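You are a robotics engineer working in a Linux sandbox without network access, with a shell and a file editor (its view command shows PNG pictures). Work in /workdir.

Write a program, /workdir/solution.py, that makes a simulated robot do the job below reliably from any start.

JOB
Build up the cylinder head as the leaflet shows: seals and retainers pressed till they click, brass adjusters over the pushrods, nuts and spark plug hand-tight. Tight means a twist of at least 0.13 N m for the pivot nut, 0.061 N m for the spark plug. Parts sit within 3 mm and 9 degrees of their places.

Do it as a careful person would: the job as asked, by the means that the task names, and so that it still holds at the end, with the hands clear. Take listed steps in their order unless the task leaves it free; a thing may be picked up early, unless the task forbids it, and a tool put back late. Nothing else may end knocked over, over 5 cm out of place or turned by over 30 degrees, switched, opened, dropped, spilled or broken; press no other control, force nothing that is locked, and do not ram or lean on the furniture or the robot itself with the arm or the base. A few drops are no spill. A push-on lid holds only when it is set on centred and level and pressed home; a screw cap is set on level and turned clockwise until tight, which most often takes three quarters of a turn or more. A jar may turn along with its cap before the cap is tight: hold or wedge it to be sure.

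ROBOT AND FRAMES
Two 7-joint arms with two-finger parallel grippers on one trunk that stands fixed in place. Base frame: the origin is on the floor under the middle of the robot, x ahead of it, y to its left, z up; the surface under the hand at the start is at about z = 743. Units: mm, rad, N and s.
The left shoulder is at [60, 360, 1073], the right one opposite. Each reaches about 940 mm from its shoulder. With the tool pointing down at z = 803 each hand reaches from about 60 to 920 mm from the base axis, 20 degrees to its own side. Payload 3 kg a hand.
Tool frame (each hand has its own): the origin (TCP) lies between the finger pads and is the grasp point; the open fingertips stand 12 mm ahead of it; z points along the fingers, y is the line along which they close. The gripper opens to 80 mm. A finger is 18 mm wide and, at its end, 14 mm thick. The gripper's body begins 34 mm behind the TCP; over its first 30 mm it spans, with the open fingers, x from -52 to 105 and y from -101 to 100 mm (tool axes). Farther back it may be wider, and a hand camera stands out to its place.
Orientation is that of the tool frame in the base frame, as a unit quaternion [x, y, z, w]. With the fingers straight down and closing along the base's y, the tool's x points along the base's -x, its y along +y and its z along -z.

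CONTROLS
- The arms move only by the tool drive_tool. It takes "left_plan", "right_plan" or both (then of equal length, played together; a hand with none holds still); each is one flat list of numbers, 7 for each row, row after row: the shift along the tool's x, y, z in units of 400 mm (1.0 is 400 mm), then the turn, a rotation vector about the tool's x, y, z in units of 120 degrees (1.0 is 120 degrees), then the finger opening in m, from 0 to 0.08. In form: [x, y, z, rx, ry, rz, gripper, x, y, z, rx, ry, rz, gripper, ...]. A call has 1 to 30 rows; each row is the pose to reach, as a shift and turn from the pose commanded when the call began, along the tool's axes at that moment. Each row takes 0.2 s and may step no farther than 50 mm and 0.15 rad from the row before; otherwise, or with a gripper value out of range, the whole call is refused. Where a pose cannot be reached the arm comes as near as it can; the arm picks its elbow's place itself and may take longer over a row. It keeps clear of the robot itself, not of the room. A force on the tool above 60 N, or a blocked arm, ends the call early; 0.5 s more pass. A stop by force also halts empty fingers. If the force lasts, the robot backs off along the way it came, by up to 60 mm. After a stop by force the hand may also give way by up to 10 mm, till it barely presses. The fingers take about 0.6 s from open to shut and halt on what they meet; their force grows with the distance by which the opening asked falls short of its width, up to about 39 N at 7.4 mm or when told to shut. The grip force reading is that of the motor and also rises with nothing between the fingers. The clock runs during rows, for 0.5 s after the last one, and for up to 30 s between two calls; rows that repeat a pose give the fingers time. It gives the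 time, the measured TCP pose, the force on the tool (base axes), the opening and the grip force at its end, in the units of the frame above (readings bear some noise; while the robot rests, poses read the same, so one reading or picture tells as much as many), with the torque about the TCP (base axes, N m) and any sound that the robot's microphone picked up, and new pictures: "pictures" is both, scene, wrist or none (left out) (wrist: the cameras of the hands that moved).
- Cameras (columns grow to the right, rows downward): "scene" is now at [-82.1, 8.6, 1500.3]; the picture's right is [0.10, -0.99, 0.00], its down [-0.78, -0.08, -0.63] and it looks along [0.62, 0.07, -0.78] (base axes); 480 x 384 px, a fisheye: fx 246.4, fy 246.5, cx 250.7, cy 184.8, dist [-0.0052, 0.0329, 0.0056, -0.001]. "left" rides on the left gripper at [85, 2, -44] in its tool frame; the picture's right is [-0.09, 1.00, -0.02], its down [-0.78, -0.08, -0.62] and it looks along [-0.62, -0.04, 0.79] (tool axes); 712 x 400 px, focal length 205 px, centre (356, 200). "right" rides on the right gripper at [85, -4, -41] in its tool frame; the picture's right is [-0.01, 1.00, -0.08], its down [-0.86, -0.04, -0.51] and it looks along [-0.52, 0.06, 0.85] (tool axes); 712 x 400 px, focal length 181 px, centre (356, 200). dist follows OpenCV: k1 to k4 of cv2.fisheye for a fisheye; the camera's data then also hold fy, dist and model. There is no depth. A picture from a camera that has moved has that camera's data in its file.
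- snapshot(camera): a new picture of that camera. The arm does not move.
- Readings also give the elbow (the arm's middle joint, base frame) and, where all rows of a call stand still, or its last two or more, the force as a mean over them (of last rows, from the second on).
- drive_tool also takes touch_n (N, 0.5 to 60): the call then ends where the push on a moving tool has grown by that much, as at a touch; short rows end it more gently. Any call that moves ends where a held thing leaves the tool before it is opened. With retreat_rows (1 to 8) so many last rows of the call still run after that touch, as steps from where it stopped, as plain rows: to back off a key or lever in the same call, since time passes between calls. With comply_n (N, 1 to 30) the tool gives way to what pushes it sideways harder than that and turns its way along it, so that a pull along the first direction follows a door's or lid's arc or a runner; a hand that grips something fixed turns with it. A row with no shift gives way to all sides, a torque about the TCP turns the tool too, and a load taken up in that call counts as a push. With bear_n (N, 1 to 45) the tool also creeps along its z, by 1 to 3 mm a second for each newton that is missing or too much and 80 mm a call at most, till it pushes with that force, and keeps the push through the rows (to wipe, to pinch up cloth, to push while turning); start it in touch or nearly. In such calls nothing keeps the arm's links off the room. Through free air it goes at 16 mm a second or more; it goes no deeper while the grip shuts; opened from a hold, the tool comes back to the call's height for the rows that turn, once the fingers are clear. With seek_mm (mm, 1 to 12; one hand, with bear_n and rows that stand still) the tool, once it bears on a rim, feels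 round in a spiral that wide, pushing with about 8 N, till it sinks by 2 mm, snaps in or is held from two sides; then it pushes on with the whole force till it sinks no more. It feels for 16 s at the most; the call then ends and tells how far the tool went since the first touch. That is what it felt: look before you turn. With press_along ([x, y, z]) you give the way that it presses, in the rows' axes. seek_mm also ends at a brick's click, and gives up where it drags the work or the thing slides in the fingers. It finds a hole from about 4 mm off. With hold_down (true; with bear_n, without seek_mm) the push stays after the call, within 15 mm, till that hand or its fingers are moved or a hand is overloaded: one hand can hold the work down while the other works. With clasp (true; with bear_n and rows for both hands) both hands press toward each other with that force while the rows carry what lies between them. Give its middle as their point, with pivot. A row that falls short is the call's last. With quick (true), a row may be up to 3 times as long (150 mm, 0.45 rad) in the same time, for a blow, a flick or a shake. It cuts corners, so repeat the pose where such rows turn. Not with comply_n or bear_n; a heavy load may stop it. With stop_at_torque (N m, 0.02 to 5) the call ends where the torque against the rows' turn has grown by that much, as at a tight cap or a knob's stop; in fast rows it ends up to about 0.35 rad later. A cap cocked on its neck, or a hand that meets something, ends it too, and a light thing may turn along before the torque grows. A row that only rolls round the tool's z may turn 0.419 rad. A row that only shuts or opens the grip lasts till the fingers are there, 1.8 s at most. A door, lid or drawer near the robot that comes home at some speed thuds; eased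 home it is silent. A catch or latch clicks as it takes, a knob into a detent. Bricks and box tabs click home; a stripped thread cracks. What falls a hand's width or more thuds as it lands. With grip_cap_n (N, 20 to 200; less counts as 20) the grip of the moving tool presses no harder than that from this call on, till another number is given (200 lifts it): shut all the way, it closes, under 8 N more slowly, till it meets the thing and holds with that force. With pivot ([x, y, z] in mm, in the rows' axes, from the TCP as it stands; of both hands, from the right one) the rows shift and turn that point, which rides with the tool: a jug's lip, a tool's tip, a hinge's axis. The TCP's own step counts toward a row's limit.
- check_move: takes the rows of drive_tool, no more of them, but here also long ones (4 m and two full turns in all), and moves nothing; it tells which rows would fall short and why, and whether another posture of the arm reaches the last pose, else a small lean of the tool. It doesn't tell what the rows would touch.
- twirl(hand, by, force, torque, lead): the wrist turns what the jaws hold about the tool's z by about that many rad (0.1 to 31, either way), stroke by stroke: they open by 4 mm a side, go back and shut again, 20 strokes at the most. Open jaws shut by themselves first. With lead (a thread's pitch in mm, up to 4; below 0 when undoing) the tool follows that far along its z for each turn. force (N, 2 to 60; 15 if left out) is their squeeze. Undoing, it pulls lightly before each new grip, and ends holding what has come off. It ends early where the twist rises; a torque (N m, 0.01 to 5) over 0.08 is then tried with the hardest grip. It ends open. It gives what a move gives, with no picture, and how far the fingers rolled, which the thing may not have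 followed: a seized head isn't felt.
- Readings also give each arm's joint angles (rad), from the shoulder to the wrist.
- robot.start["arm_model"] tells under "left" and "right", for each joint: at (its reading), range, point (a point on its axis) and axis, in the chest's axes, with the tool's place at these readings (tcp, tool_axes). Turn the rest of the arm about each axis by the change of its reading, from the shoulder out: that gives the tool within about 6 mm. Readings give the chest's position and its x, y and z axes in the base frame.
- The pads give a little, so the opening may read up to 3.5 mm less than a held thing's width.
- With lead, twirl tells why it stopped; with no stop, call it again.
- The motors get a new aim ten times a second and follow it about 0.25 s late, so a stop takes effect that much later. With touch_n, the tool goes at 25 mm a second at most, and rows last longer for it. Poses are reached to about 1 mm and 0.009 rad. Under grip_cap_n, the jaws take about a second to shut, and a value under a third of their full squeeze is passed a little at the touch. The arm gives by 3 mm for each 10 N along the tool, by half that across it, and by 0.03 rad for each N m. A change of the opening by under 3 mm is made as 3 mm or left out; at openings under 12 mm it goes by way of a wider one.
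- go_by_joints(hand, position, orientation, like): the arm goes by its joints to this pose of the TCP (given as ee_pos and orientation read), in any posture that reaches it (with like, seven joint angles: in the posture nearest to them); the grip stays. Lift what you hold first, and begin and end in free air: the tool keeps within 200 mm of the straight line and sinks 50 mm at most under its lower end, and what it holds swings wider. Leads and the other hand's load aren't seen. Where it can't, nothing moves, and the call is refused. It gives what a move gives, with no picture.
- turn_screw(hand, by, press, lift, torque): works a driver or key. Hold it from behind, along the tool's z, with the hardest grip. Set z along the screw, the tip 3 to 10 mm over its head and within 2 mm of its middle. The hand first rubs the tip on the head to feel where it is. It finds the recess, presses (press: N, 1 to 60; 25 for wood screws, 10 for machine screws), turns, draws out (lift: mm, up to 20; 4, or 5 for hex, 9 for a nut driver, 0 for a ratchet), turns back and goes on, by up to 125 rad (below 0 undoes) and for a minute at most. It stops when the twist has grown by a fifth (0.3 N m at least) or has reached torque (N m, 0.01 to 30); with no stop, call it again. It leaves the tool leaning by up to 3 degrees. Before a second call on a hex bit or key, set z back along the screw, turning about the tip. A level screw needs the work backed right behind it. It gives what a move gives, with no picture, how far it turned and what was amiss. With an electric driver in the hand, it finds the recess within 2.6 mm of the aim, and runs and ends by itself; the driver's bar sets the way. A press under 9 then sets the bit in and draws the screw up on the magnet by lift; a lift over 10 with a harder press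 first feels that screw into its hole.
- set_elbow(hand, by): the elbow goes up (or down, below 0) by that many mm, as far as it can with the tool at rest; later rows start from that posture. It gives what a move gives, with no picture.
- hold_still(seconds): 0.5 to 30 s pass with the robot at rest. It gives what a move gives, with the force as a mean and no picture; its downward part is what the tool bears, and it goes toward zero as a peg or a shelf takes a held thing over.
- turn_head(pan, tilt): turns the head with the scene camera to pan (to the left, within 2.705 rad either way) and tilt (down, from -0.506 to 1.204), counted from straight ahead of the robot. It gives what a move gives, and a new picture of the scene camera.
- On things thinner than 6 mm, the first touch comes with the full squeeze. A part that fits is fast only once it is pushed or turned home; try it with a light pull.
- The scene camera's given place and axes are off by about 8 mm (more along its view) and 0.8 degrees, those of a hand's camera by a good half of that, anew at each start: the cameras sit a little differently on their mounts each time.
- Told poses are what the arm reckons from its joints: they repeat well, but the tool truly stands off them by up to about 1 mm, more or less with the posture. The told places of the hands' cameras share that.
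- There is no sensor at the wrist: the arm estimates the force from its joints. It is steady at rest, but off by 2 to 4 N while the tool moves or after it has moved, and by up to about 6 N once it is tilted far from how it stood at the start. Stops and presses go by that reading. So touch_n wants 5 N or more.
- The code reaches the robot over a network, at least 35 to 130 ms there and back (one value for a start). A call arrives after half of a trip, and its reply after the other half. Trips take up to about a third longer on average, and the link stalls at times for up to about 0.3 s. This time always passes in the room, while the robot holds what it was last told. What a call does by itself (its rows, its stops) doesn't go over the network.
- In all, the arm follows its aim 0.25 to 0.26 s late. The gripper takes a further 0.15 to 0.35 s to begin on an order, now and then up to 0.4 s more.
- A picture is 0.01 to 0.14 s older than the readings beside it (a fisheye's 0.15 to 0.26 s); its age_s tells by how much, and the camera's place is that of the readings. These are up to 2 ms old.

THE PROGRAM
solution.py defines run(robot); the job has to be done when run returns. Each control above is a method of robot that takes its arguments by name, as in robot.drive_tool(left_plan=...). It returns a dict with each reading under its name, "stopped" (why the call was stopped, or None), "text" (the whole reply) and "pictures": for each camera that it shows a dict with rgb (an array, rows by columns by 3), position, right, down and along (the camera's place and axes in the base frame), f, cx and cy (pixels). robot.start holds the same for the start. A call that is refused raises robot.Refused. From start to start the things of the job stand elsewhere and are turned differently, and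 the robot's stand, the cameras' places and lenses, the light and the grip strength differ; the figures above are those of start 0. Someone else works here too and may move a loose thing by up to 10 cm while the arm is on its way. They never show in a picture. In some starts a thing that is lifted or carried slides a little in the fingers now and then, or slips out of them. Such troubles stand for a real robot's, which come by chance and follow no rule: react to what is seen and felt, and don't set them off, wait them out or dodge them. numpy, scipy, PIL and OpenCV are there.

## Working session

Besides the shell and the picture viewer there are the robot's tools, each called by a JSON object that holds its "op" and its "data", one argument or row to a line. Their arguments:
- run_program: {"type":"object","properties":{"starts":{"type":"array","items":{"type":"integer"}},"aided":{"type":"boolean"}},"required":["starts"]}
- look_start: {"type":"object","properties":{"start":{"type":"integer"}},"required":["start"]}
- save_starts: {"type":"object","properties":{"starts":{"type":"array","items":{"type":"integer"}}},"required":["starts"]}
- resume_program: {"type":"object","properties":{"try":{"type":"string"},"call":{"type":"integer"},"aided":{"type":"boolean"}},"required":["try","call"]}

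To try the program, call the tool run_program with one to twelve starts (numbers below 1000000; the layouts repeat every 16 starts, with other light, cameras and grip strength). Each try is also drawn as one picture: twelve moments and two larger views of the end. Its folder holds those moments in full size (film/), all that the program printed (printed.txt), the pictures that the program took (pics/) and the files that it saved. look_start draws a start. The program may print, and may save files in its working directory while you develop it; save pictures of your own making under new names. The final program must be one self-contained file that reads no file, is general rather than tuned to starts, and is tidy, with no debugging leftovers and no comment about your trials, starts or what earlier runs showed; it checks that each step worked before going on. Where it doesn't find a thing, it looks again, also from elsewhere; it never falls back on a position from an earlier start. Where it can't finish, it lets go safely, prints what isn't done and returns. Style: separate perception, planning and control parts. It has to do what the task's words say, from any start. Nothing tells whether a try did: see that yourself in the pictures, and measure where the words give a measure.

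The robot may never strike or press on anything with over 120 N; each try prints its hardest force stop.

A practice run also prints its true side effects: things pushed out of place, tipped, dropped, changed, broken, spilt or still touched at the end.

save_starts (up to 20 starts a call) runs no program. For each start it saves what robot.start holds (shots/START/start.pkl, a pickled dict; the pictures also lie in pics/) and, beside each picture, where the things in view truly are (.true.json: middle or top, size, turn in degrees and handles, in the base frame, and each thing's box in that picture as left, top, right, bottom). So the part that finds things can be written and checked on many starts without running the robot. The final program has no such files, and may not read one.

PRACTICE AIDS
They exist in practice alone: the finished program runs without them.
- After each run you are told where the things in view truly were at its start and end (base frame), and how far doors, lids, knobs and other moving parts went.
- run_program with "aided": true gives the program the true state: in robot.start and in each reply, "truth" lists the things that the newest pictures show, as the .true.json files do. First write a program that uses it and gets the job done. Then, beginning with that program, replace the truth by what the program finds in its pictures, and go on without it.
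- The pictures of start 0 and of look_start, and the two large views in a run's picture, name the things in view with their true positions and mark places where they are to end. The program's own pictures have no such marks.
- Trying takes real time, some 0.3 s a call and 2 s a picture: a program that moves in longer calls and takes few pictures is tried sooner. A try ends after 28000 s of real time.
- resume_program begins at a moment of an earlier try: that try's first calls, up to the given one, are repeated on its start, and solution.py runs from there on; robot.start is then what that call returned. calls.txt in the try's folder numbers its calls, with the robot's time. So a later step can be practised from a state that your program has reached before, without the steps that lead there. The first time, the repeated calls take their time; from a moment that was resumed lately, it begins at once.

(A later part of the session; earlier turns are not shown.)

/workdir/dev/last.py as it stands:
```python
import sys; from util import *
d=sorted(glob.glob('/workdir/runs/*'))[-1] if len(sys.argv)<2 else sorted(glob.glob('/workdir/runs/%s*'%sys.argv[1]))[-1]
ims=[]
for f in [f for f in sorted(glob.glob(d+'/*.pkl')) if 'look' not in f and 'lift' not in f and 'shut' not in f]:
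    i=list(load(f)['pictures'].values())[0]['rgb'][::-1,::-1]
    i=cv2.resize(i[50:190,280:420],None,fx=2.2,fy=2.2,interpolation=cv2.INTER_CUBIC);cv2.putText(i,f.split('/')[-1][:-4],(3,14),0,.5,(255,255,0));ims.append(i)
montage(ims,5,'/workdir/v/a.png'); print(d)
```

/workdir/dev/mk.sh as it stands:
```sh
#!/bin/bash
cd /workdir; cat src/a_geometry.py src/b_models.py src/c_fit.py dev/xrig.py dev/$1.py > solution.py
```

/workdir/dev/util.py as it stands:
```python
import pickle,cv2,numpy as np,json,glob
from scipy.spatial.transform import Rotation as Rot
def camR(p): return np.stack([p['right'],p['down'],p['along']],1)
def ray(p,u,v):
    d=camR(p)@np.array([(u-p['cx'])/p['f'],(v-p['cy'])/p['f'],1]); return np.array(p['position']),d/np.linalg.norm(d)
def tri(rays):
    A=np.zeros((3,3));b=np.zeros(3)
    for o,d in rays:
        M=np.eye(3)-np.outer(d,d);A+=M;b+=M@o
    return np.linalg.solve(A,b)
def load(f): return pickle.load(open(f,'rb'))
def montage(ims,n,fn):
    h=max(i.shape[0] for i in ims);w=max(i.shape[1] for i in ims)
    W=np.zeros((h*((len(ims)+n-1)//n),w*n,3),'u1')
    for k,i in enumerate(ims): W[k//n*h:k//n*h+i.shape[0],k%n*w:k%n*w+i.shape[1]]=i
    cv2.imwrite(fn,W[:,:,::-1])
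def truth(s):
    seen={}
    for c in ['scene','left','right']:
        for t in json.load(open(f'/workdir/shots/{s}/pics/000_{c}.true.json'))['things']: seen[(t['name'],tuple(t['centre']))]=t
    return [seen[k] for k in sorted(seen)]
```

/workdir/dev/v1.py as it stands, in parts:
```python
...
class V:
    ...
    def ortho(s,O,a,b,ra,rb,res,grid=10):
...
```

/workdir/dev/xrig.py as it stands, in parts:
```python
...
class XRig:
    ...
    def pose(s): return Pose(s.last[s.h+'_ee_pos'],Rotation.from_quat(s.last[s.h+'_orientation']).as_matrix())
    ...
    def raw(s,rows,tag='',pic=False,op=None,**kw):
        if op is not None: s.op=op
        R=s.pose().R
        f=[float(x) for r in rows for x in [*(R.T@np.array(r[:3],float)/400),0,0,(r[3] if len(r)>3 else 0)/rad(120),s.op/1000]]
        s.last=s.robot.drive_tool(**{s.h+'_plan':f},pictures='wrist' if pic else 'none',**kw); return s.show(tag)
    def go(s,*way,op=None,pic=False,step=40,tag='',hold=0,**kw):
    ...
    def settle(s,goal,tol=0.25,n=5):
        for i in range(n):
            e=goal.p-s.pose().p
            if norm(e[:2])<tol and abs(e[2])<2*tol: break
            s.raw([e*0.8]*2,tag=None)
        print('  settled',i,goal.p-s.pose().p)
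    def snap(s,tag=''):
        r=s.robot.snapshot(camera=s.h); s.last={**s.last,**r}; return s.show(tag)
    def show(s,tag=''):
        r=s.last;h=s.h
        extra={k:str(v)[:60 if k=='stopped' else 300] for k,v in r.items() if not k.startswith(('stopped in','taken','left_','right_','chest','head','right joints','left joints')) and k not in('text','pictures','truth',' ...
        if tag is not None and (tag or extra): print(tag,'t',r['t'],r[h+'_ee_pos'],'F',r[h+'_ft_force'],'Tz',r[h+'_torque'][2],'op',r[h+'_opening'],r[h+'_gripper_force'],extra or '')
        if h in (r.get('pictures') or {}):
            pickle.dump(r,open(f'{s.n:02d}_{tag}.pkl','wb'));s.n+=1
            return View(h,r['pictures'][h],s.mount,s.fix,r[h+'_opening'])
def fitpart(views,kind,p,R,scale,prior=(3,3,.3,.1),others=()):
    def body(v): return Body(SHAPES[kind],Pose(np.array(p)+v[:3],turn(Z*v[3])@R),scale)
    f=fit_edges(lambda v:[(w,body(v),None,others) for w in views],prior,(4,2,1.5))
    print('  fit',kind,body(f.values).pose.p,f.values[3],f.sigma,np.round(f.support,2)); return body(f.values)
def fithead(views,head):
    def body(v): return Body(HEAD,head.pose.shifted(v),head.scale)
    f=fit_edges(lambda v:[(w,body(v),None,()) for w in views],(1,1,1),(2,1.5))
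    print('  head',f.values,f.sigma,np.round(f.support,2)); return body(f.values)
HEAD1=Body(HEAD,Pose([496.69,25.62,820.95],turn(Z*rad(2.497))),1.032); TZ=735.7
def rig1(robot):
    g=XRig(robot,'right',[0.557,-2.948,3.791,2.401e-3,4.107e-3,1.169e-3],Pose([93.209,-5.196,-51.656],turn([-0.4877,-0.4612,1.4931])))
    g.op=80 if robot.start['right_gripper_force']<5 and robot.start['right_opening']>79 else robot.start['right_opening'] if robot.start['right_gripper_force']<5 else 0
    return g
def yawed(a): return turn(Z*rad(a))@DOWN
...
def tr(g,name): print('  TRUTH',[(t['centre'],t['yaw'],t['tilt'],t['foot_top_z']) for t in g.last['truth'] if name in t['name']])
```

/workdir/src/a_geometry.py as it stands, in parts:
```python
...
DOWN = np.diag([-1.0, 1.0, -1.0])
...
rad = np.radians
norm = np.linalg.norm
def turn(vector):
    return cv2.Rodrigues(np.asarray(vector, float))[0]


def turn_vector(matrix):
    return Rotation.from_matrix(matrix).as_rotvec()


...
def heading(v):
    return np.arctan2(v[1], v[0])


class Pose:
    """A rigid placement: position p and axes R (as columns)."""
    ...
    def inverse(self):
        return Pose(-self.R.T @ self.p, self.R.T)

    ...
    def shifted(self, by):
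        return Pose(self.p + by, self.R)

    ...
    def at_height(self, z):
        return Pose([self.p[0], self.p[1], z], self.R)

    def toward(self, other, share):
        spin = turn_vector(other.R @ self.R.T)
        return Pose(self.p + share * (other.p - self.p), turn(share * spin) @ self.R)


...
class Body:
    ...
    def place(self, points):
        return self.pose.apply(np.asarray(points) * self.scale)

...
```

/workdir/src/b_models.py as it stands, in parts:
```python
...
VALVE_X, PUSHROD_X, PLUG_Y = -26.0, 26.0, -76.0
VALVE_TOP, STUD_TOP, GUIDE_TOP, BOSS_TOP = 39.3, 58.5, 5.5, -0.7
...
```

View /workdir/v/a.png

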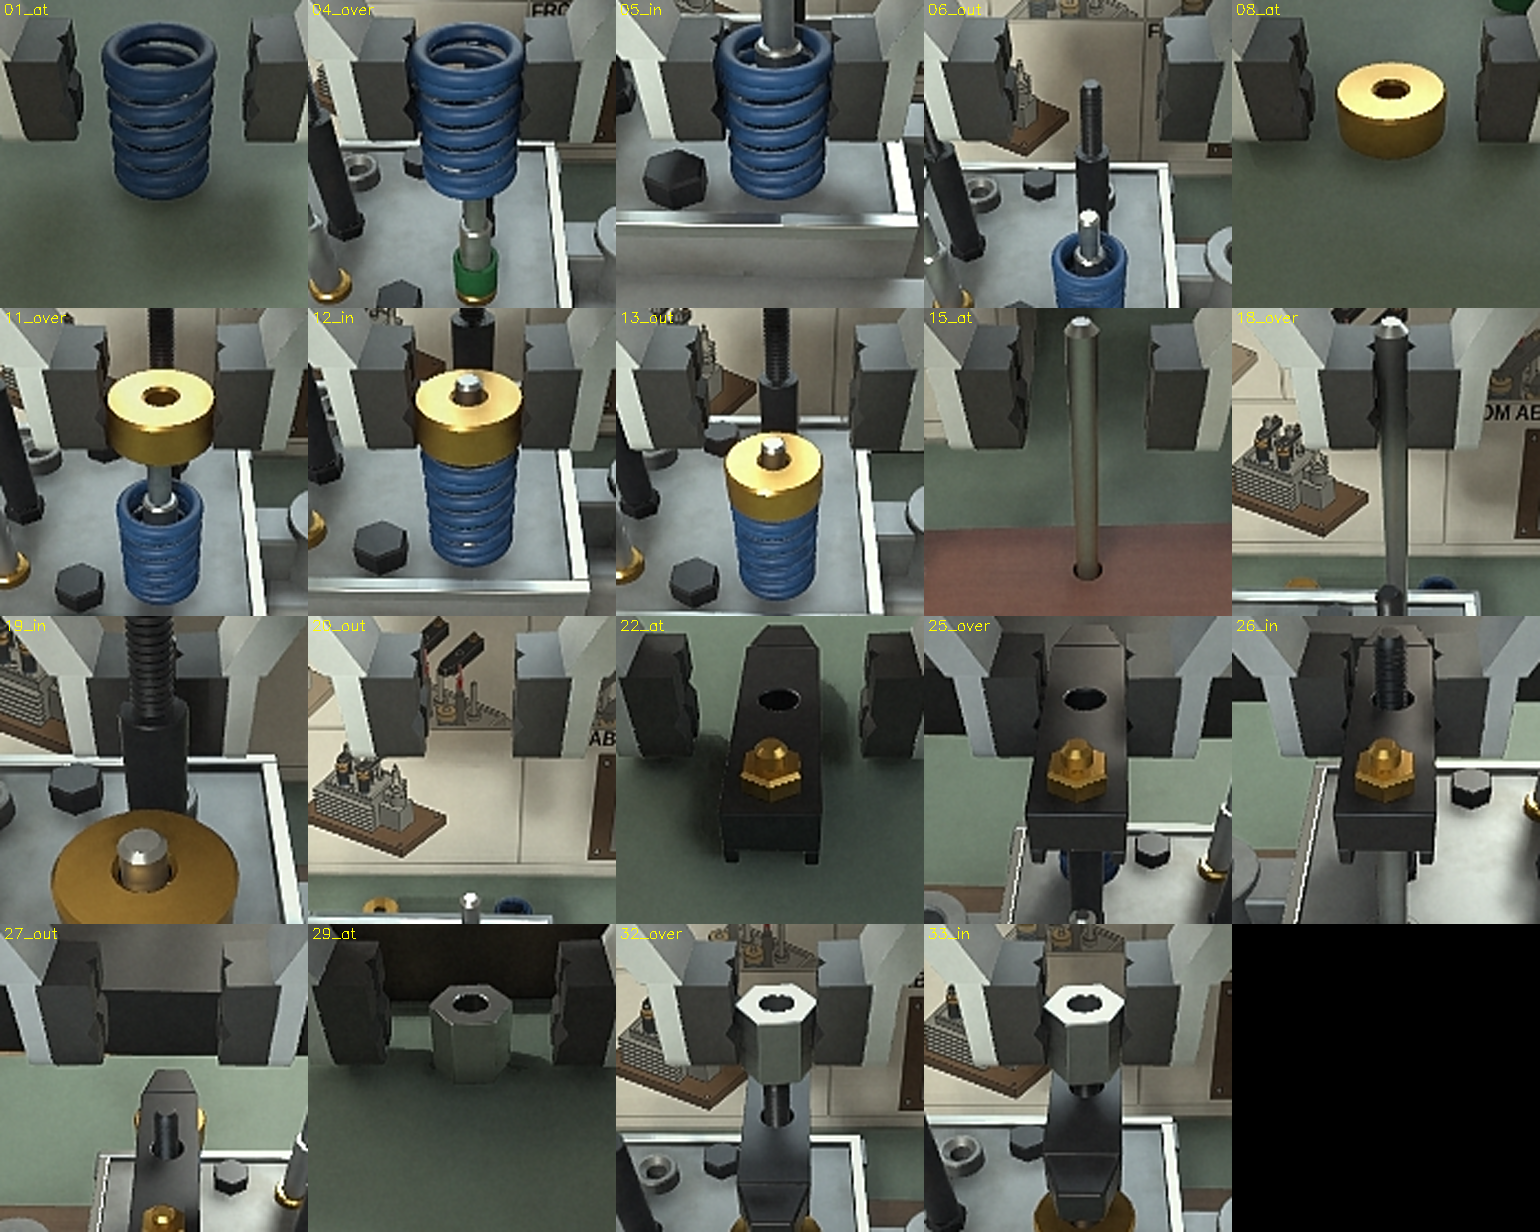

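```bash
cd /workdir/dev; tail -2 ../runs/005_start1/calls.txt; cat > e5.py <<'E'
def run(robot):
    g=rig1(robot)
    g.raw([[0,0,0]]*2,op=24,tag='open',pic=True); tr(g,'nut')
    g.go(Pose(g.pose().p+Z*5.5,yawed(32.5)),tag='up',pic=True); tr(g,'nut')
    for by in (2,4,6,12,20):
        g.last=robot.twirl(hand='right',by=by,force=25,torque=0.2,lead=1.0); g.show('twirl'); print(g.last['right_joint angles'])
        g.snap('tw'); tr(g,'nut'); tr(g,'rocker')
        if g.last['stopped']: break
    print(g.last['text'][-600:])
E
./mk.sh e5
```

```text
159 191.0 s drive_tool
160 192.8 s drive_tool
```

{"op": "resume_program", "data": {
  "try": "005_start1",
  "call": 160,
  "aided": true
}}

```text
start 1: the program ran to its end; ended at 364 s after 12 calls; force stops 0; side effects: the hand isn't clear of vg rocker0; picture: runs/006_start1/film.png
truly, at the start (base frame, mm): valve spring middle [364.0, 186.0, 749.0], turned -50.0 degrees; pushrod middle [546.0, -192.0, 786.0], turned 92.0 degrees; rocker arm middle [320.0, -147.0, 745.0], turned -171.0 degrees; valve spring middle [600.0, -12.0, 749.0], turned 30.0 degrees; pushrod middle [549.0, -244.0, 786.0], turned 92.0 degrees; rocker arm middle [283.0, 263.0, 745.0], turned -103.0 degrees; stem seal middle [471.0, -244.0, 741.0], turned 67.0 degrees; spring retainer middle [436.0, 257.0, 740.0], turned -80.0 degrees; pivot nut middle [469.0, -137.0, 742.0], turned -84.0 degrees; stem seal middle [500.0, 224.0, 741.0], turned 12.0 degrees; spring retainer middle [610.0, 70.0, 740.0], turned 47.0 degrees; pivot nut middle [707.0, 264.0, 742.0], turned 54.0 degrees; spark plug middle [623.0, -350.0, 746.0], turned -177.0 degrees; leaflet middle [740.0, -10.0, 859.0], turned -87.0 degrees
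truly, at the end (base frame, mm): valve spring middle [470.0, 2.0, 834.0], turned -47.0 degrees; pushrod middle [546.0, -192.0, 786.0], turned 92.0 degrees; rocker arm middle [499.0, 3.0, 868.0], turned -88.0 degrees; rocker arm middle [283.0, 263.0, 745.0], turned -103.0 degrees; spring retainer middle [471.0, 2.0, 853.0], turned -77.0 degrees; pivot nut middle [498.0, 3.0, 877.0], turned -147.0 degrees; stem seal middle [500.0, 224.0, 741.0], turned 12.0 degrees; spring retainer middle [610.0, 70.0, 740.0], turned 47.0 degrees; pivot nut middle [707.0, 264.0, 742.0], turned 54.0 degrees; spark plug middle [623.0, -350.0, 746.0], turned -177.0 degrees; leaflet middle [740.0, -10.0, 859.0], turned -87.0 degrees
07', 'strokes': '3'}
[0.473, 0.314, 0.222, 2.149, -0.112, 0.691, 1.141]
tw t 211.1 [497.7, 3.1, 897.2] F [-1.8, -0.5, -0.2] Tz 0.0 op 24.0 0.0 {'fingers rolled': '2.007', 'strokes': '3'}
  TRUTH [([498.0, 3.0, 883.0], 74.0, 0, [876.0, 889.0]), ([707.0, 264.0, 742.0], 54.0, 0, [735.0, 749.0])]
  TRUTH [([499.0, 3.0, 868.0], -88.0, 1, [859.0, 878.0]), ([283.0, 263.0, 745.0], -103.0, 0, [735.0, 754.0])]
twirl t 237.5 [497.3, 2.6, 896.9] F [-0.3, 0.9, -0.3] Tz 0.02 op 24.0 0.1 {'fingers rolled': '3.997', 'strokes': '3'}
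[0.159, 0.356, 0.538, 2.145, -0.274, 0.709, -1.031]
tw t 237.5 [497.3, 2.6, 896.9] F [-0.3, 0.9, -0.3] Tz 0.02 op 24.0 0.1 {'fingers rolled': '3.997', 'strokes': '3'}
  TRUTH [([498.0, 3.0, 882.0], -158.0, 0, [875.0, 889.0]), ([707.0, 264.0, 742.0], 54.0, 0, [735.0, 749.0])]
  TRUTH [([499.0, 3.0, 868.0], -88.0, 1, [859.0, 878.0]), ([283.0, 263.0, 745.0], -103.0, 0, [735.0, 754.0])]
twirl t 256.8 [497.9, 2.8, 896.1] F [-0.6, -0.7, -0.2] Tz 0.04 op 22.7 0.1 {'fingers rolled': '6.004', 'strokes': '3'}
[0.604, 0.307, 0.087, 2.154, -0.044, 0.679, 1.674]
tw t 256.8 [497.9, 2.8, 896.1] F [-0.6, -0.7, -0.2] Tz 0.04 op 22.7 0.1 {'fingers rolled': '6.004', 'strokes': '3'}
  TRUTH [([498.0, 3.0, 881.0], -144.0, 0, [874.0, 888.0]), ([707.0, 264.0, 742.0], 54.0, 0, [735.0, 749.0])]
  TRUTH [([499.0, 3.0, 868.0], -88.0, 1, [859.0, 878.0]), ([283.0, 263.0, 745.0], -103.0, 0, [735.0, 754.0])]
twirl t 306.0 [497.5, 3.1, 894.7] F [-1.2, -1.3, -0.7] Tz 0.06 op 22.7 0.0 {'fingers rolled': '12.008', 'strokes': '5'}
[0.555, 0.312, 0.14, 2.154, -0.075, 0.675, 1.141]
tw t 306.0 [497.5, 3.1, 894.7] F [-1.2, -1.3, -0.7] Tz 0.06 op 22.7 0.0 {'fingers rolled': '12.008', 'strokes': '5'}
  TRUTH [([498.0, 3.0, 879.0], -113.0, 0, [872.0, 886.0]), ([707.0, 264.0, 742.0], 54.0, 0, [735.0, 749.0])]
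  TRUTH [([499.0, 3.0, 868.0], -88.0, 1, [859.0, 878.0]), ([283.0, 263.0, 745.0], -103.0, 0, [735.0, 754.0])]
twirl t 363.9 [498.6, 3.2, 891.8] F [-0.6, -0.7, -0.3] Tz -0.04 op 22.7 0.0 {'stopped': 'the twist at the wrist rose to the torque asked for', 'fingers rolled': '12.409', 'strokes': '6'}
[0.504, 0.321, 0.188, 2.152, -0.112, 0.672, 0.719]
tw t 363.9 [498.6, 3.2, 891.8] F [-0.6, -0.7, -0.3] Tz -0.04 op 22.7 0.0 {'fingers rolled': '12.409', 'strokes': '6'}
  TRUTH [([498.0, 3.0, 877.0], -147.0, 0, [870.0, 884.0]), ([707.0, 264.0, 742.0], 54.0, 0, [735.0, 749.0])]
  TRUTH [([499.0, 3.0, 868.0], -88.0, 0, [859.0, 877.0]), ([283.0, 263.0, 745.0], -103.0, 0, [735.0, 754.0])]
taken
```

```bash
cd /workdir/dev; d=$(python3 last.py); echo $d; head -c 1800 $d/printed.txt
```

```text
/workdir/runs/006_start1
open t 194.0 [497.8, 2.8, 891.8] F [-2.1, -1.9, 0.8] Tz -0.05 op 23.8 0.0 
  TRUTH [([498.0, 3.0, 883.0], -171.0, 0, [876.0, 890.0]), ([707.0, 264.0, 742.0], 54.0, 0, [735.0, 749.0])]
up t 195.6 [497.8, 2.9, 898.0] F [0.2, -0.1, -1.6] Tz 0.03 op 23.8 0.1 
  TRUTH [([498.0, 3.0, 883.0], -171.0, 0, [876.0, 890.0]), ([707.0, 264.0, 742.0], 54.0, 0, [735.0, 749.0])]
twirl t 211.1 [497.7, 3.1, 897.2] F [-1.8, -0.5, -0.2] Tz 0.0 op 24.0 0.0 {'fingers rolled': '2.007', 'strokes': '3'}
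[0.473, 0.314, 0.222, 2.149, -0.112, 0.691, 1.141]
tw t 211.1 [497.7, 3.1, 897.2] F [-1.8, -0.5, -0.2] Tz 0.0 op 24.0 0.0 {'fingers rolled': '2.007', 'strokes': '3'}
  TRUTH [([498.0, 3.0, 883.0], 74.0, 0, [876.0, 889.0]), ([707.0, 264.0, 742.0], 54.0, 0, [735.0, 749.0])]
  TRUTH [([499.0, 3.0, 868.0], -88.0, 1, [859.0, 878.0]), ([283.0, 263.0, 745.0], -103.0, 0, [735.0, 754.0])]
twirl t 237.5 [497.3, 2.6, 896.9] F [-0.3, 0.9, -0.3] Tz 0.02 op 24.0 0.1 {'fingers rolled': '3.997', 'strokes': '3'}
[0.159, 0.356, 0.538, 2.145, -0.274, 0.709, -1.031]
tw t 237.5 [497.3, 2.6, 896.9] F [-0.3, 0.9, -0.3] Tz 0.02 op 24.0 0.1 {'fingers rolled': '3.997', 'strokes': '3'}
  TRUTH [([498.0, 3.0, 882.0], -158.0, 0, [875.0, 889.0]), ([707.0, 264.0, 742.0], 54.0, 0, [735.0, 749.0])]
  TRUTH [([499.0, 3.0, 868.0], -88.0, 1, [859.0, 878.0]), ([283.0, 263.0, 745.0], -103.0, 0, [735.0, 754.0])]
twirl t 256.8 [497.9, 2.8, 896.1] F [-0.6, -0.7, -0.2] Tz 0.04 op 22.7 0.1 {'fingers rolled': '6.004', 'strokes': '3'}
[0.604, 0.307, 0.087, 2.154, -0.044, 0.679, 1.674]
tw t 256.8 [497.9, 2.8, 896.1] F [-0.6, -0.7, -0.2] Tz 0.04 op 22.7 0.1 {'fingers rolled': '6.004', 'strokes': '3'}
  TRUTH [([498.0, 3.0, 881.0], -144.0, 0, [874.0, 888.0]), ([707.0, 264.0, 742.0], 54.0, 0, [735.0, 749.0])]
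  TRUTH [([499.0, 3.0, 868.0], -88.
```

```bash
cd /workdir/dev; tail -1 ../runs/006_start1/calls.txt; cat > e6.py <<'E'
def run(robot):
    g=rig1(robot)
    for tq in (0.3,0.45,0.8):
        g.last=robot.twirl(hand='right',by=1.5,force=25,torque=tq,lead=1.0); g.show('twirl %g'%tq)
        g.snap('look'); tr(g,'nut')
    def lying(a): return turn(Z*rad(a))@turn(Y*rad(90))@turn(Z*rad(90))
    R=yawed(3)
    g.go(g.pose().at_height(950),Pose([640,-350,950],R),op=45)
    v=g.go(Pose([660,-350,820],R),pic=True,tag='look',hold=1)
    b=fitpart([v],'plug',[659,-348,746.4],lying(183),1.032)
    goal=Pose(b.place([0,0,42]),R).at_height(TZ+15)
    g.go(goal.shifted(Z*30),goal,step=15); g.raw([[0,0,0]]*2,op=0,tag='shut',pic=True)
    put=Pose([420,-330,TZ+14],yawed(180))
    g.go(goal.at_height(860),put.at_height(860),put.shifted(Z*8)); g.go(put,step=3,touch_n=6,tag='put')
    g.raw([[0,0,0]]*2,op=40); g.go(put.at_height(830)); R=turn(Y*rad(45))@DOWN
    g.go(Pose([420,-330,830],yawed(90)))
    v=g.go(Pose([420,-330,830],DOWN),Pose([420,-330,790],R),pic=True,tag='l2',hold=1); tr(g,'plug')
    b=fitpart([v],'plug',[420-43,-330,746.4],lying(0),1.032)
    R=turn(Z*heading(b.pose.R[:,2]))@R
    goal=Pose(b.place([0,0,47]),R).at_height(TZ+16)
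    g.go(goal,step=10,touch_n=8,tag='down'); g.settle(goal)
    v=g.raw([[0,0,0]]*2,op=0,tag='grip',pic=True)
    b=fitpart([v],'plug',b.pose.p,b.pose.R,1.032,(1,1,.2,.03)); rel=v.tool.inverse()@b.pose
    g.go(goal.at_height(900))
    R=turn(Z*rad(60))@turn(Y*rad(-45))@DOWN
    P=HEAD1.place([0,PLUG_Y,BOSS_TOP]); goal=Pose(P+4*Z-R@rel.p,R)
    g.go(Pose([420,-330,940],R),goal.at_height(940)); v=g.go(goal,step=20,pic=True,tag='over',hold=1); tr(g,'plug')
    P=fithead([v],HEAD1).place([0,PLUG_Y,BOSS_TOP]); goal=Pose(P+4*Z-v.tool.R@rel.p,R); g.settle(goal)
    g.go(goal.shifted(-Z*20),step=2,touch_n=6,tag='in',pic=True); tr(g,'plug')
    g.raw([[0,0,0]]*2,op=30,tag='open'); g.go(g.pose().shifted(Z*60),pic=True,tag='out'); tr(g,'plug')
    g.go(Pose(P+Z*110,yawed(60)))
    g.go(Pose(P+Z*57,yawed(60)),step=15,pic=True,tag='re'); g.settle(Pose(P+Z*57,yawed(60))); tr(g,'plug')
    for by,tq in ((6.28,0.1),(31,0.1),(2,0.2),(2,0.3),(2,0.6)):
        g.last=robot.twirl(hand='right',by=by,force=25,torque=tq,lead=1.25); g.show('twirl %g'%tq)
        g.snap('tw'); tr(g,'plug')
E
./mk.sh e6
```

```text
172 364.0 s snapshot
```

{"op": "resume_program", "data": {
  "try": "006_start1",
  "call": 172,
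  "aided": true
}}

```text
start 1: the program ran to its end; ended at 633 s after 54 calls; force stops 0; side effects: the hand isn't clear of vg plug; picture: runs/007_start1/film.png
truly, at the start (base frame, mm): valve spring middle [364.0, 186.0, 749.0], turned -50.0 degrees; pushrod middle [546.0, -192.0, 786.0], turned 92.0 degrees; rocker arm middle [320.0, -147.0, 745.0], turned -171.0 degrees; valve spring middle [600.0, -12.0, 749.0], turned 30.0 degrees; pushrod middle [549.0, -244.0, 786.0], turned 92.0 degrees; rocker arm middle [283.0, 263.0, 745.0], turned -103.0 degrees; stem seal middle [471.0, -244.0, 741.0], turned 67.0 degrees; spring retainer middle [436.0, 257.0, 740.0], turned -80.0 degrees; pivot nut middle [469.0, -137.0, 742.0], turned -84.0 degrees; stem seal middle [500.0, 224.0, 741.0], turned 12.0 degrees; spring retainer middle [610.0, 70.0, 740.0], turned 47.0 degrees; pivot nut middle [707.0, 264.0, 742.0], turned 54.0 degrees; spark plug middle [623.0, -350.0, 746.0], turned -177.0 degrees; leaflet middle [740.0, -10.0, 859.0], turned -87.0 degrees
truly, at the end (base frame, mm): valve spring middle [470.0, 2.0, 834.0], turned -47.0 degrees; pushrod middle [546.0, -192.0, 786.0], turned 92.0 degrees; rocker arm middle [499.0, 3.0, 868.0], turned -88.0 degrees; valve spring middle [600.0, -12.0, 749.0], turned 30.0 degrees; pushrod middle [525.0, 5.0, 815.0], turned 96.0 degrees; rocker arm middle [283.0, 263.0, 745.0], turned -103.0 degrees; spring retainer middle [471.0, 2.0, 853.0], turned -77.0 degrees; pivot nut middle [498.0, 3.0, 877.0], turned -159.0 degrees; stem seal middle [500.0, 224.0, 741.0], turned 12.0 degrees; spring retainer middle [610.0, 70.0, 740.0], turned 47.0 degrees; pivot nut middle [707.0, 264.0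, 742.0], turned 54.0 degrees; spark plug middle [500.0, -53.0, 845.0], turned -82.0 degrees; leaflet middle [740.0, -10.0, 859.0], turned -87.0 degrees
tled 4 [-0.12  0.01 -0.1 ]
grip t 443.7 [426.0, -329.8, 751.8] F [0.5, -1.0, -2.0] Tz -0.12 op 11.6 30.7 
  fit plug [ 377.07 -329.65  745.75] 0.01080315198033892 [0.03 0.07 0.15 0.  ] [0.49]
over t 453.8 [497.2, -57.2, 872.9] F [-0.6, 0.4, 0.5] Tz -0.17 op 11.6 31.0 
  TRUTH [([500.0, -52.0, 859.0], -120.0, 1, [823.0, 896.0])]
  head [-0.35 -0.52 -0.25] [0.04 0.05 0.03] [0.51]
  settled 4 [-0.35  0.36 -0.11]
in t 460.6 [497.6, -57.6, 864.8] F [-0.1, 0.0, 0.2] Tz -0.11 op 11.6 31.1 {'stopped': 'stopped in row 6 (right hand): the force on the tool changed'}
  TRUTH [([500.0, -53.0, 851.0], -119.0, 0, [815.0, 887.0])]
open t 461.9 [496.5, -58.1, 864.9] F [0.0, 0.0, 0.3] Tz -0.1 op 29.4 0.0 
out t 462.9 [496.4, -58.2, 925.1] F [-0.7, -0.6, -2.2] Tz -0.18 op 29.4 0.0 
  TRUTH [([500.0, -53.0, 851.0], -119.0, 0, [815.0, 887.0])]
re t 466.4 [499.4, -53.0, 876.7] F [-0.9, -0.5, 0.2] Tz 0.13 op 29.4 0.1 
  settled 4 [-0.34 -0.06 -0.22]
  TRUTH [([500.0, -53.0, 851.0], -119.0, 0, [815.0, 887.0])]
twirl 0.1 t 500.3 [499.9, -53.2, 876.2] F [-0.4, -2.5, 0.0] Tz -0.06 op 19.4 0.0 {'fingers rolled': '6.283', 'strokes': '4'}
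tw t 500.3 [499.9, -53.2, 876.2] F [-0.4, -2.5, 0.0] Tz -0.06 op 19.4 0.0 {'fingers rolled': '6.283', 'strokes': '4'}
  TRUTH [([500.0, -53.0, 850.0], -119.0, 0, [814.0, 886.0])]
twirl 0.1 t 569.3 [500.4, -52.3, 873.0] F [0.2, 0.6, 0.1] Tz 0.13 op 19.4 0.0 {'fingers rolled': '18.5', 'strokes': '7'}
tw t 569.3 [500.4, -52.3, 873.0] F [0.2, 0.6, 0.1] Tz 0.13 op 19.4 0.0 {'fingers rolled': '18.5', 'strokes': '7'}
  TRUTH [([500.0, -53.0, 846.0], -98.0, 0, [810.0, 882.0])]
twirl 0.2 t 590.4 [500.2, -53.1, 872.5] F [-1.6, 0.0, -1.5] Tz 0.02 op 19.7 0.0 {'fingers rolled': '2.007', 'strokes': '2'}
tw t 590.4 [500.2, -53.1, 872.5] F [-1.6, 0.0, -1.5] Tz 0.02 op 19.7 0.0 {'fingers rolled': '2.007', 'strokes': '2'}
  TRUTH [([500.0, -53.0, 845.0], 147.0, 0, [809.0, 881.0])]
twirl 0.3 t 611.6 [500.2, -52.9, 872.3] F [-0.9, -0.1, -1.0] Tz 0.0 op 19.4 0.1 {'fingers rolled': '2.007', 'strokes': '2'}
tw t 611.6 [500.2, -52.9, 872.3] F [-0.9, -0.1, -1.0] Tz 0.0 op 19.4 0.1 {'fingers rolled': '2.007', 'strokes': '2'}
  TRUTH [([500.0, -53.0, 845.0], 33.0, 0, [809.0, 881.0])]
twirl 0.6 t 632.9 [500.2, -52.7, 872.6] F [0.2, 0.7, 0.0] Tz 0.05 op 19.4 0.0 {'fingers rolled': '2.007', 'strokes': '2'}
tw t 632.9 [500.2, -52.7, 872.6] F [0.2, 0.7, 0.0] Tz 0.05 op 19.4 0.0 {'fingers rolled': '2.007', 'strokes': '2'}
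  TRUTH [([500.0, -53.0, 845.0], -82.0, 0, [809.0, 881.0])]
```

```bash
cd /workdir/dev; sed -i 's/i\[50:190,280:420\],None,fx=2.2,fy=2.2/i[30:250,240:460],None,fx=1.4,fy=1.4/' last.py; d=$(python3 last.py); echo $d; grep -v "^look\|^tw t" $d/printed.txt | head -22 | cut -c1-220
```

```text
/workdir/runs/007_start1
twirl 0.3 t 376.6 [498.7, 2.9, 892.0] F [-0.5, -0.8, -0.2] Tz -0.1 op 22.7 0.0 {'stopped': 'the twist at the wrist rose to the torque asked for', 'fingers rolled': '0.035', 'strokes': '2'}
  TRUTH [([498.0, 3.0, 877.0], -153.0, 0, [870.0, 884.0]), ([707.0, 264.0, 742.0], 54.0, 0, [735.0, 749.0])]
twirl 0.45 t 391.9 [497.5, 3.9, 892.3] F [-0.7, -2.6, -0.3] Tz 0.1 op 23.2 0.2 {'fingers rolled': '1.501', 'strokes': '2'}
  TRUTH [([498.0, 3.0, 877.0], -159.0, 0, [870.0, 884.0]), ([707.0, 264.0, 742.0], 54.0, 0, [735.0, 749.0])]
twirl 0.8 t 406.8 [497.0, 4.2, 892.3] F [-1.4, -0.5, 0.3] Tz 0.03 op 25.9 0.0 {'fingers rolled': '1.501', 'strokes': '2'}
  TRUTH [([498.0, 3.0, 877.0], -159.0, 0, [870.0, 884.0]), ([707.0, 264.0, 742.0], 54.0, 0, [735.0, 749.0])]
  fit plug [ 658.96 -347.68  745.44] -0.005029537433640049 [0.14 0.1  0.21 0.  ] [0.41]
shut t 414.7 [615.8, -349.6, 751.1] F [-0.6, 0.1, 0.3] Tz 0.06 op 11.1 31.2 
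put t 423.2 [420.2, -329.9, 751.4] F [-0.7, 0.3, -0.2] Tz 0.01 op 11.1 31.3 {'stopped': 'stopped in row 3 (right hand): the force on the tool changed'}
l2 t 435.4 [420.4, -330.2, 789.8] F [0.7, -1.3, -1.5] Tz -0.1 op 40.2 0.0 
  TRUTH [([412.0, -330.0, 746.0], 0.0, 90, [736.0, 757.0])]
  fit plug [ 377.28 -329.4   745.97] -0.00800112756638769 [0.05 0.1  0.26 0.  ] [0.5]
down t 437.6 [426.4, -329.9, 751.0] F [-0.8, -1.8, -2.2] Tz -0.08 op 40.2 0.0 
  settled 4 [-0.12  0.01 -0.1 ]
grip t 443.7 [426.0, -329.8, 751.8] F [0.5, -1.0, -2.0] Tz -0.12 op 11.6 30.7 
  fit plug [ 377.07 -329.65  745.75] 0.01080315198033892 [0.03 0.07 0.15 0.  ] [0.49]
over t 453.8 [497.2, -57.2, 872.9] F [-0.6, 0.4, 0.5] Tz -0.17 op 11.6 31.0 
  TRUTH [([500.0, -52.0, 859.0], -120.0, 1, [823.0, 896.0])]
  head [-0.35 -0.52 -0.25] [0.04 0.05 0.03] [0.51]
  settled 4 [-0.35  0.36 -0.11]
in t 460.6 [497.6, -57.6, 864.8] F [-0.1, 0.0, 0.2] Tz -0.11 op 11.6 31.1 {'stopped': 'stopped in row 6 (right hand): the force on the tool changed'}
  TRUTH [([500.0, -53.0, 851.0], -119.0, 0, [815.0, 887.0])]
```

View /workdir/v/a.png

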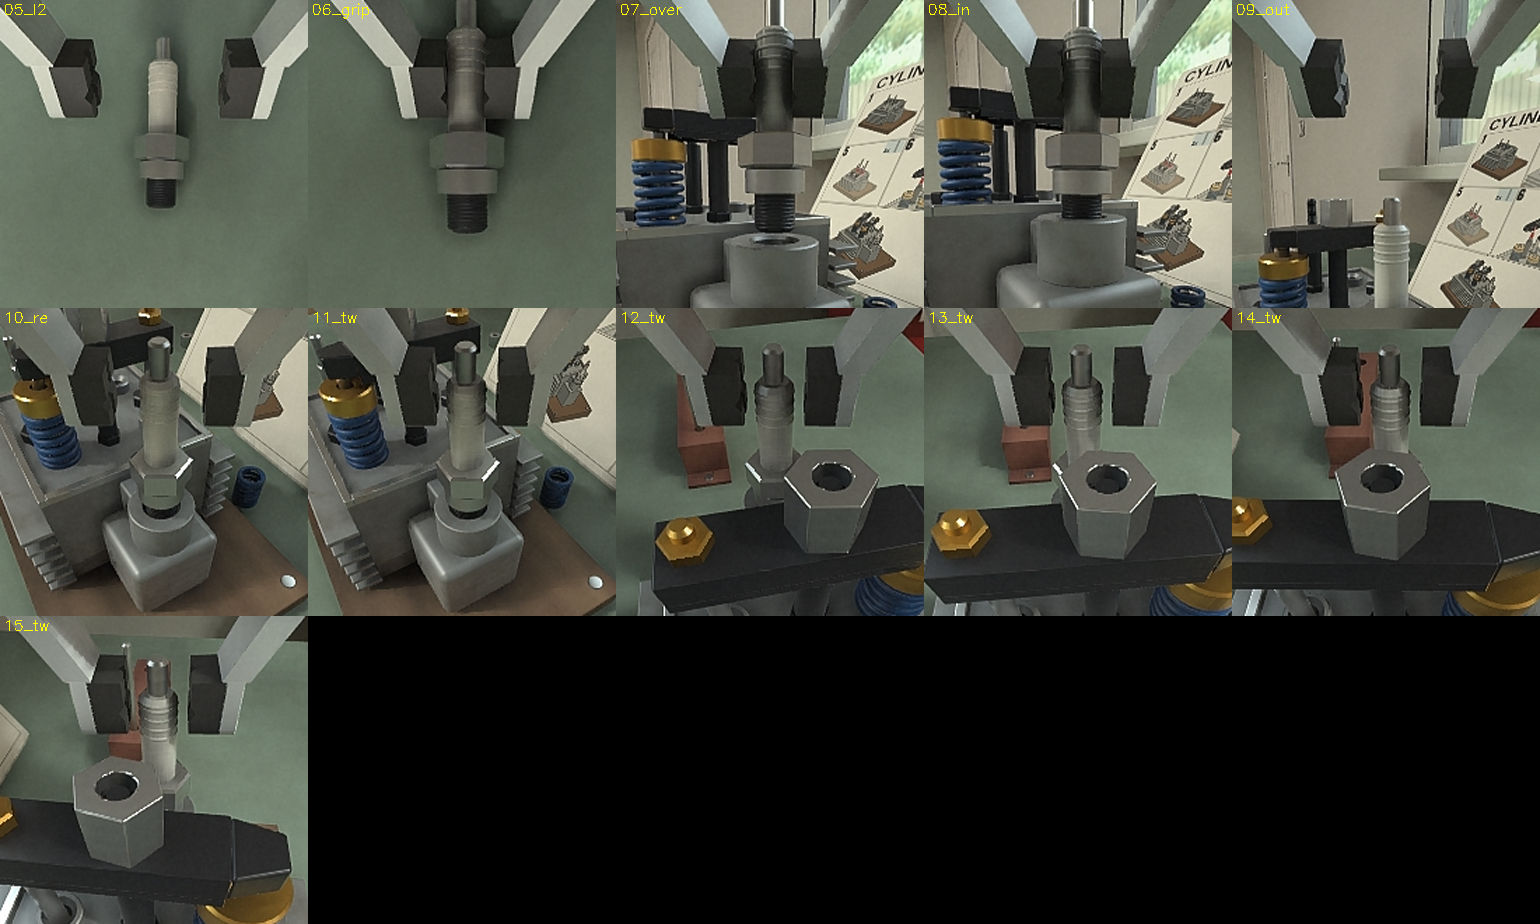

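```bash
cd /workdir/dev; tail -1 ../runs/007_start1/calls.txt; cat > e7.py <<'E'
def run(robot):
    g=rig1(robot)
    for by,tq in ((15,0.07),(1.5,0.1),(1.5,0.14),(1.5,0.2),(1.5,0.3)):
        g.last=robot.twirl(hand='right',by=by,force=25,torque=tq,lead=1.29); g.show('twirl %g'%tq)
        g.snap(None); tr(g,'plug')
    g.go(g.pose().at_height(960),op=80)
    try:
        g.last=robot.go_by_joints(hand='right',position=[430,-250,1000],orientation=[0,1,0,0]); g.show('joints')
    except robot.Refused as e: print(e)
    cmd=Pose([430,-250,1000],DOWN); rng=np.random.default_rng(0)
    def mv(goal,step=45,hold=0):
        nonlocal cmd
        n=max(1,int(np.ceil(max(norm(goal.p-cmd.p)/step,norm(turn_vector(goal.R@cmd.R.T))/.14))));f=[]
        for i in range(n+hold):
            d=cmd.inverse()@cmd.toward(goal,min(1,(i+1)/n)); f+=[*(d.p/400),*(turn_vector(d.R)/rad(120)),.08]
        g.last=robot.drive_tool(right_plan=[float(x) for x in f]); cmd=goal
        return np.r_[g.pose().p-cmd.p,turn_vector(g.pose().R@cmd.R.T)*1000]
    for i in range(8):
        a=mv(Pose([rng.uniform(400,620),rng.uniform(-400,-150),990],yawed(rng.uniform(-30,60))))
        b=mv(cmd.shifted(-40*Z),20); c=mv(cmd.shifted(-6*Z),2); d=mv(cmd,hold=8)
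        print(a[:3],b[:3],c[:3],d.round(1))
    L=XRig(robot,'left',[0]*6,None); L.op=40
    L.go(Pose([400,130,1040],DOWN))
    R=turn(Z*rad(90))@turn(Y*rad(-55))@DOWN
    for z in(1080,1150): g.go(Pose([400,-10,z],R),pic=True,tag='hand',hold=1)
    L.go(Pose([400,130,1040],yawed(-90)));L.go(Pose([400,80,1040],yawed(-90)))
    g.go(Pose([400,-10,1120],R),pic=True,tag='hand',hold=1)
    L.go(Pose([400,160,1040],yawed(-90)),Pose([400,160,1040],yawed(0)),Pose([400,160,1040],yawed(75)))
    g.go(Pose([400,-10,1120],R),pic=True,tag='hand',hold=1)
E
./mk.sh e7
```

```text
226 632.9 s snapshot
```

{"op": "resume_program", "data": {
  "try": "007_start1",
  "call": 226,
  "aided": true
}}

```text
start 1: the program ran to its end; ended at 801 s after 53 calls; force stops 0; side effects: none; picture: runs/008_start1/film.png
truly, at the start (base frame, mm): valve spring middle [364.0, 186.0, 749.0], turned -50.0 degrees; pushrod middle [546.0, -192.0, 786.0], turned 92.0 degrees; rocker arm middle [320.0, -147.0, 745.0], turned -171.0 degrees; valve spring middle [600.0, -12.0, 749.0], turned 30.0 degrees; pushrod middle [549.0, -244.0, 786.0], turned 92.0 degrees; rocker arm middle [283.0, 263.0, 745.0], turned -103.0 degrees; stem seal middle [471.0, -244.0, 741.0], turned 67.0 degrees; spring retainer middle [436.0, 257.0, 740.0], turned -80.0 degrees; pivot nut middle [469.0, -137.0, 742.0], turned -84.0 degrees; stem seal middle [500.0, 224.0, 741.0], turned 12.0 degrees; spring retainer middle [610.0, 70.0, 740.0], turned 47.0 degrees; pivot nut middle [707.0, 264.0, 742.0], turned 54.0 degrees; spark plug middle [623.0, -350.0, 746.0], turned -177.0 degrees; leaflet middle [740.0, -10.0, 859.0], turned -87.0 degrees
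truly, at the end (base frame, mm): valve spring middle [470.0, 2.0, 834.0], turned -47.0 degrees; pushrod middle [546.0, -192.0, 786.0], turned 92.0 degrees; rocker arm middle [499.0, 3.0, 868.0], turned -88.0 degrees; pushrod middle [525.0, 5.0, 815.0], turned 96.0 degrees; rocker arm middle [283.0, 263.0, 745.0], turned -103.0 degrees; spring retainer middle [471.0, 2.0, 853.0], turned -77.0 degrees; pivot nut middle [498.0, 3.0, 877.0], turned -159.0 degrees; stem seal middle [500.0, 224.0, 741.0], turned 12.0 degrees; spring retainer middle [610.0, 70.0, 740.0], turned 47.0 degrees; pivot nut middle [707.0, 264.0, 742.0], turned 54.0 degrees; spark plug middle [500.0, -53.0, 843.0], turned -119.0 degrees; leaflet middle [740.0, -10.0, 859.0], turned -87.0 degrees
twirl 0.07 t 681.8 [500.2, -52.8, 871.6] F [-0.5, -2.0, -0.6] Tz 0.06 op 19.4 0.0 {'stopped': 'the twist at the wrist rose to the torque asked for', 'fingers rolled': '6.702', 'strokes': '5'}
  TRUTH [([500.0, -53.0, 843.0], -106.0, 0, [807.0, 879.0])]
twirl 0.1 t 693.8 [500.2, -52.8, 871.6] F [-0.3, 0.1, -0.7] Tz -0.03 op 19.4 0.2 {'stopped': 'the twist at the wrist rose to the torque asked for', 'fingers rolled': '0.035', 'strokes': '2'}
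  TRUTH [([500.0, -53.0, 843.0], -114.0, 0, [807.0, 879.0])]
twirl 0.14 t 706.6 [500.4, -52.5, 871.6] F [0.2, -1.4, -1.6] Tz 0.06 op 19.4 0.0 {'stopped': 'the twist at the wrist rose to the torque asked for', 'fingers rolled': '0.035', 'strokes': '2'}
  TRUTH [([500.0, -53.0, 843.0], -117.0, 0, [807.0, 879.0])]
twirl 0.2 t 718.6 [500.6, -52.5, 871.7] F [-0.7, -1.3, -1.3] Tz 0.07 op 19.4 0.1 {'stopped': 'the twist at the wrist rose to the torque asked for', 'fingers rolled': '0.017', 'strokes': '2'}
  TRUTH [([500.0, -53.0, 843.0], -117.0, 0, [807.0, 879.0])]
twirl 0.3 t 727.4 [501.1, -53.4, 871.2] F [-0.2, -1.9, -0.6] Tz -0.05 op 19.4 0.1 {'fingers rolled': '1.501', 'strokes': '2'}
  TRUTH [([500.0, -53.0, 843.0], -119.0, 0, [807.0, 879.0])]
joints t 730.5 [429.6, -249.8, 999.6] F [-0.1, 1.5, -1.4] Tz -0.03 op 79.9 0.1 
[-0.33 -0.35  0.2 ] [-0.73 -0.55  0.3 ] [-0.13 -0.05  0.2 ] [ 0.1 -0.   0.3  3.4 -2.9  1.3]
[-0.44  0.38  0.1 ] [-0.04 -0.22 -0.1 ] [-0.24 -0.42 -0.4 ] [-0.1 -0.4 -0.3 -0.9  1.8 -0.8]
[ 0.24 -0.57  0.  ] [-0.36 -0.47  0.4 ] [-0.26 -0.47 -0.1 ] [-0.3 -0.5  0.   3.6  2.6 -0.7]
[-0.22  0.44  0.1 ] [ 0.38 -0.06  0.4 ] [ 0.28 -0.06  0.2 ] [0.3 0.  0.2 3.5 5.3 1.7]
[-0.33  0.2   0.  ] [ 0.37 -0.8  -0.4 ] [-0.33 -0.4   0.  ] [-0.3 -0.2  0.2  0.   0.   1.4]
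[-0.94 -0.09 -0.2 ] [-0.34 -0.09 -0.2 ] [ 0.06 -0.09 -0.1 ] [-0.  -0.2  0.  -1.6 -2.3  0.4]
[-0.04 -0.47 -0.2 ] [-0.54 -0.17  0.5 ] [-0.24 -0.17  0.  ] [-0.3 -0.2  0.  -2.9 -3.4  0.8]
[-0.24  0.34  0.  ] [-0.74 -0.66 -0.1 ] [ 0.16 -0.06 -0.1 ] [ 0.1 -0.2  0.   1.  -3.9  2.3]
hand t 787.6 [401.1, -9.5, 1080.0] F [0.1, -1.5, -2.5] Tz -0.02 op 79.9 0.1 
hand t 788.7 [399.6, -10.7, 1150.4] F [0.2, -1.2, -3.1] Tz -0.05 op 79.9 0.1 
hand t 793.8 [400.2, -9.7, 1119.3] F [0.4, -0.5, -1.0] Tz -0.01 op 79.9 0.2 
hand t 801.3 [400.7, -9.9, 1120.4] F [0.5, -0.4, -2.3] Tz -0.18 op 79.9 0.0
```

```bash
cd /workdir/dev; head -12 ../runs/008_start1/printed.txt | cut -c1-200; python3 - <<'E'
from v1 import *
ims=[]
for k,f in enumerate(sorted(glob.glob('../runs/008_start1/*hand.pkl'))):
    r=load(f); v=V(r['pictures']['right'],x1); R=Rot.from_quat(r['left_orientation']).as_matrix()
    a=R[:,0] if k<2 else R[:,1]
    ims.append(v.ortho(np.array(r['left_ee_pos'])+(R[:,0]*95 if k==3 else 0),a,-R[:,2],(-150,150),(-20,300),0.45,20))
montage(ims,2,'../v/a.png')
d=load('../shots/1/start.pkl');R=Rot.from_quat(d['left_orientation']).as_matrix();p=d['pictures']['left'];print(R.T@(p['position']-d['left_ee_pos']),R.T@p['along'])
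o=[]
for s in range(16):
  for h in('left','right'):
    d=load(f'../shots/{s}/start.pkl');R=Rot.from_quat(d[h+'_orientation']).as_matrix();p=d['pictures'][h];o.append(np.r_[R.T@(p['position']-d[h+'_ee_pos']),R.T@p['along']])
print(np.min(o,0),np.max(o,0),np.mean(o,0))
E
```

```text
twirl 0.07 t 681.8 [500.2, -52.8, 871.6] F [-0.5, -2.0, -0.6] Tz 0.06 op 19.4 0.0 {'stopped': 'the twist at the wrist rose to the torque asked for', 'fingers rolled': '6.702', 'strokes': '5'}
  TRUTH [([500.0, -53.0, 843.0], -106.0, 0, [807.0, 879.0])]
twirl 0.1 t 693.8 [500.2, -52.8, 871.6] F [-0.3, 0.1, -0.7] Tz -0.03 op 19.4 0.2 {'stopped': 'the twist at the wrist rose to the torque asked for', 'fingers rolled': '0.035', 'strokes': '2'}
  TRUTH [([500.0, -53.0, 843.0], -114.0, 0, [807.0, 879.0])]
twirl 0.14 t 706.6 [500.4, -52.5, 871.6] F [0.2, -1.4, -1.6] Tz 0.06 op 19.4 0.0 {'stopped': 'the twist at the wrist rose to the torque asked for', 'fingers rolled': '0.035', 'strokes': '2'}
  TRUTH [([500.0, -53.0, 843.0], -117.0, 0, [807.0, 879.0])]
twirl 0.2 t 718.6 [500.6, -52.5, 871.7] F [-0.7, -1.3, -1.3] Tz 0.07 op 19.4 0.1 {'stopped': 'the twist at the wrist rose to the torque asked for', 'fingers rolled': '0.017', 'strokes': '2'}
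  TRUTH [([500.0, -53.0, 843.0], -117.0, 0, [807.0, 879.0])]
twirl 0.3 t 727.4 [501.1, -53.4, 871.2] F [-0.2, -1.9, -0.6] Tz -0.05 op 19.4 0.1 {'fingers rolled': '1.501', 'strokes': '2'}
  TRUTH [([500.0, -53.0, 843.0], -119.0, 0, [807.0, 879.0])]
joints t 730.5 [429.6, -249.8, 999.6] F [-0.1, 1.5, -1.4] Tz -0.03 op 79.9 0.1 
[-0.33 -0.35  0.2 ] [-0.73 -0.55  0.3 ] [-0.13 -0.05  0.2 ] [ 0.1 -0.   0.3  3.4 -2.9  1.3]
[ 92.3  -6.6 -48.1] [-0.54 -0.07  0.84]
[ 82.01  -7.03 -51.6   -0.62  -0.07   0.79] [ 96.     4.6  -42.12  -0.5    0.06   0.86] [ 88.81  -1.42 -47.96  -0.57  -0.     0.82]
```

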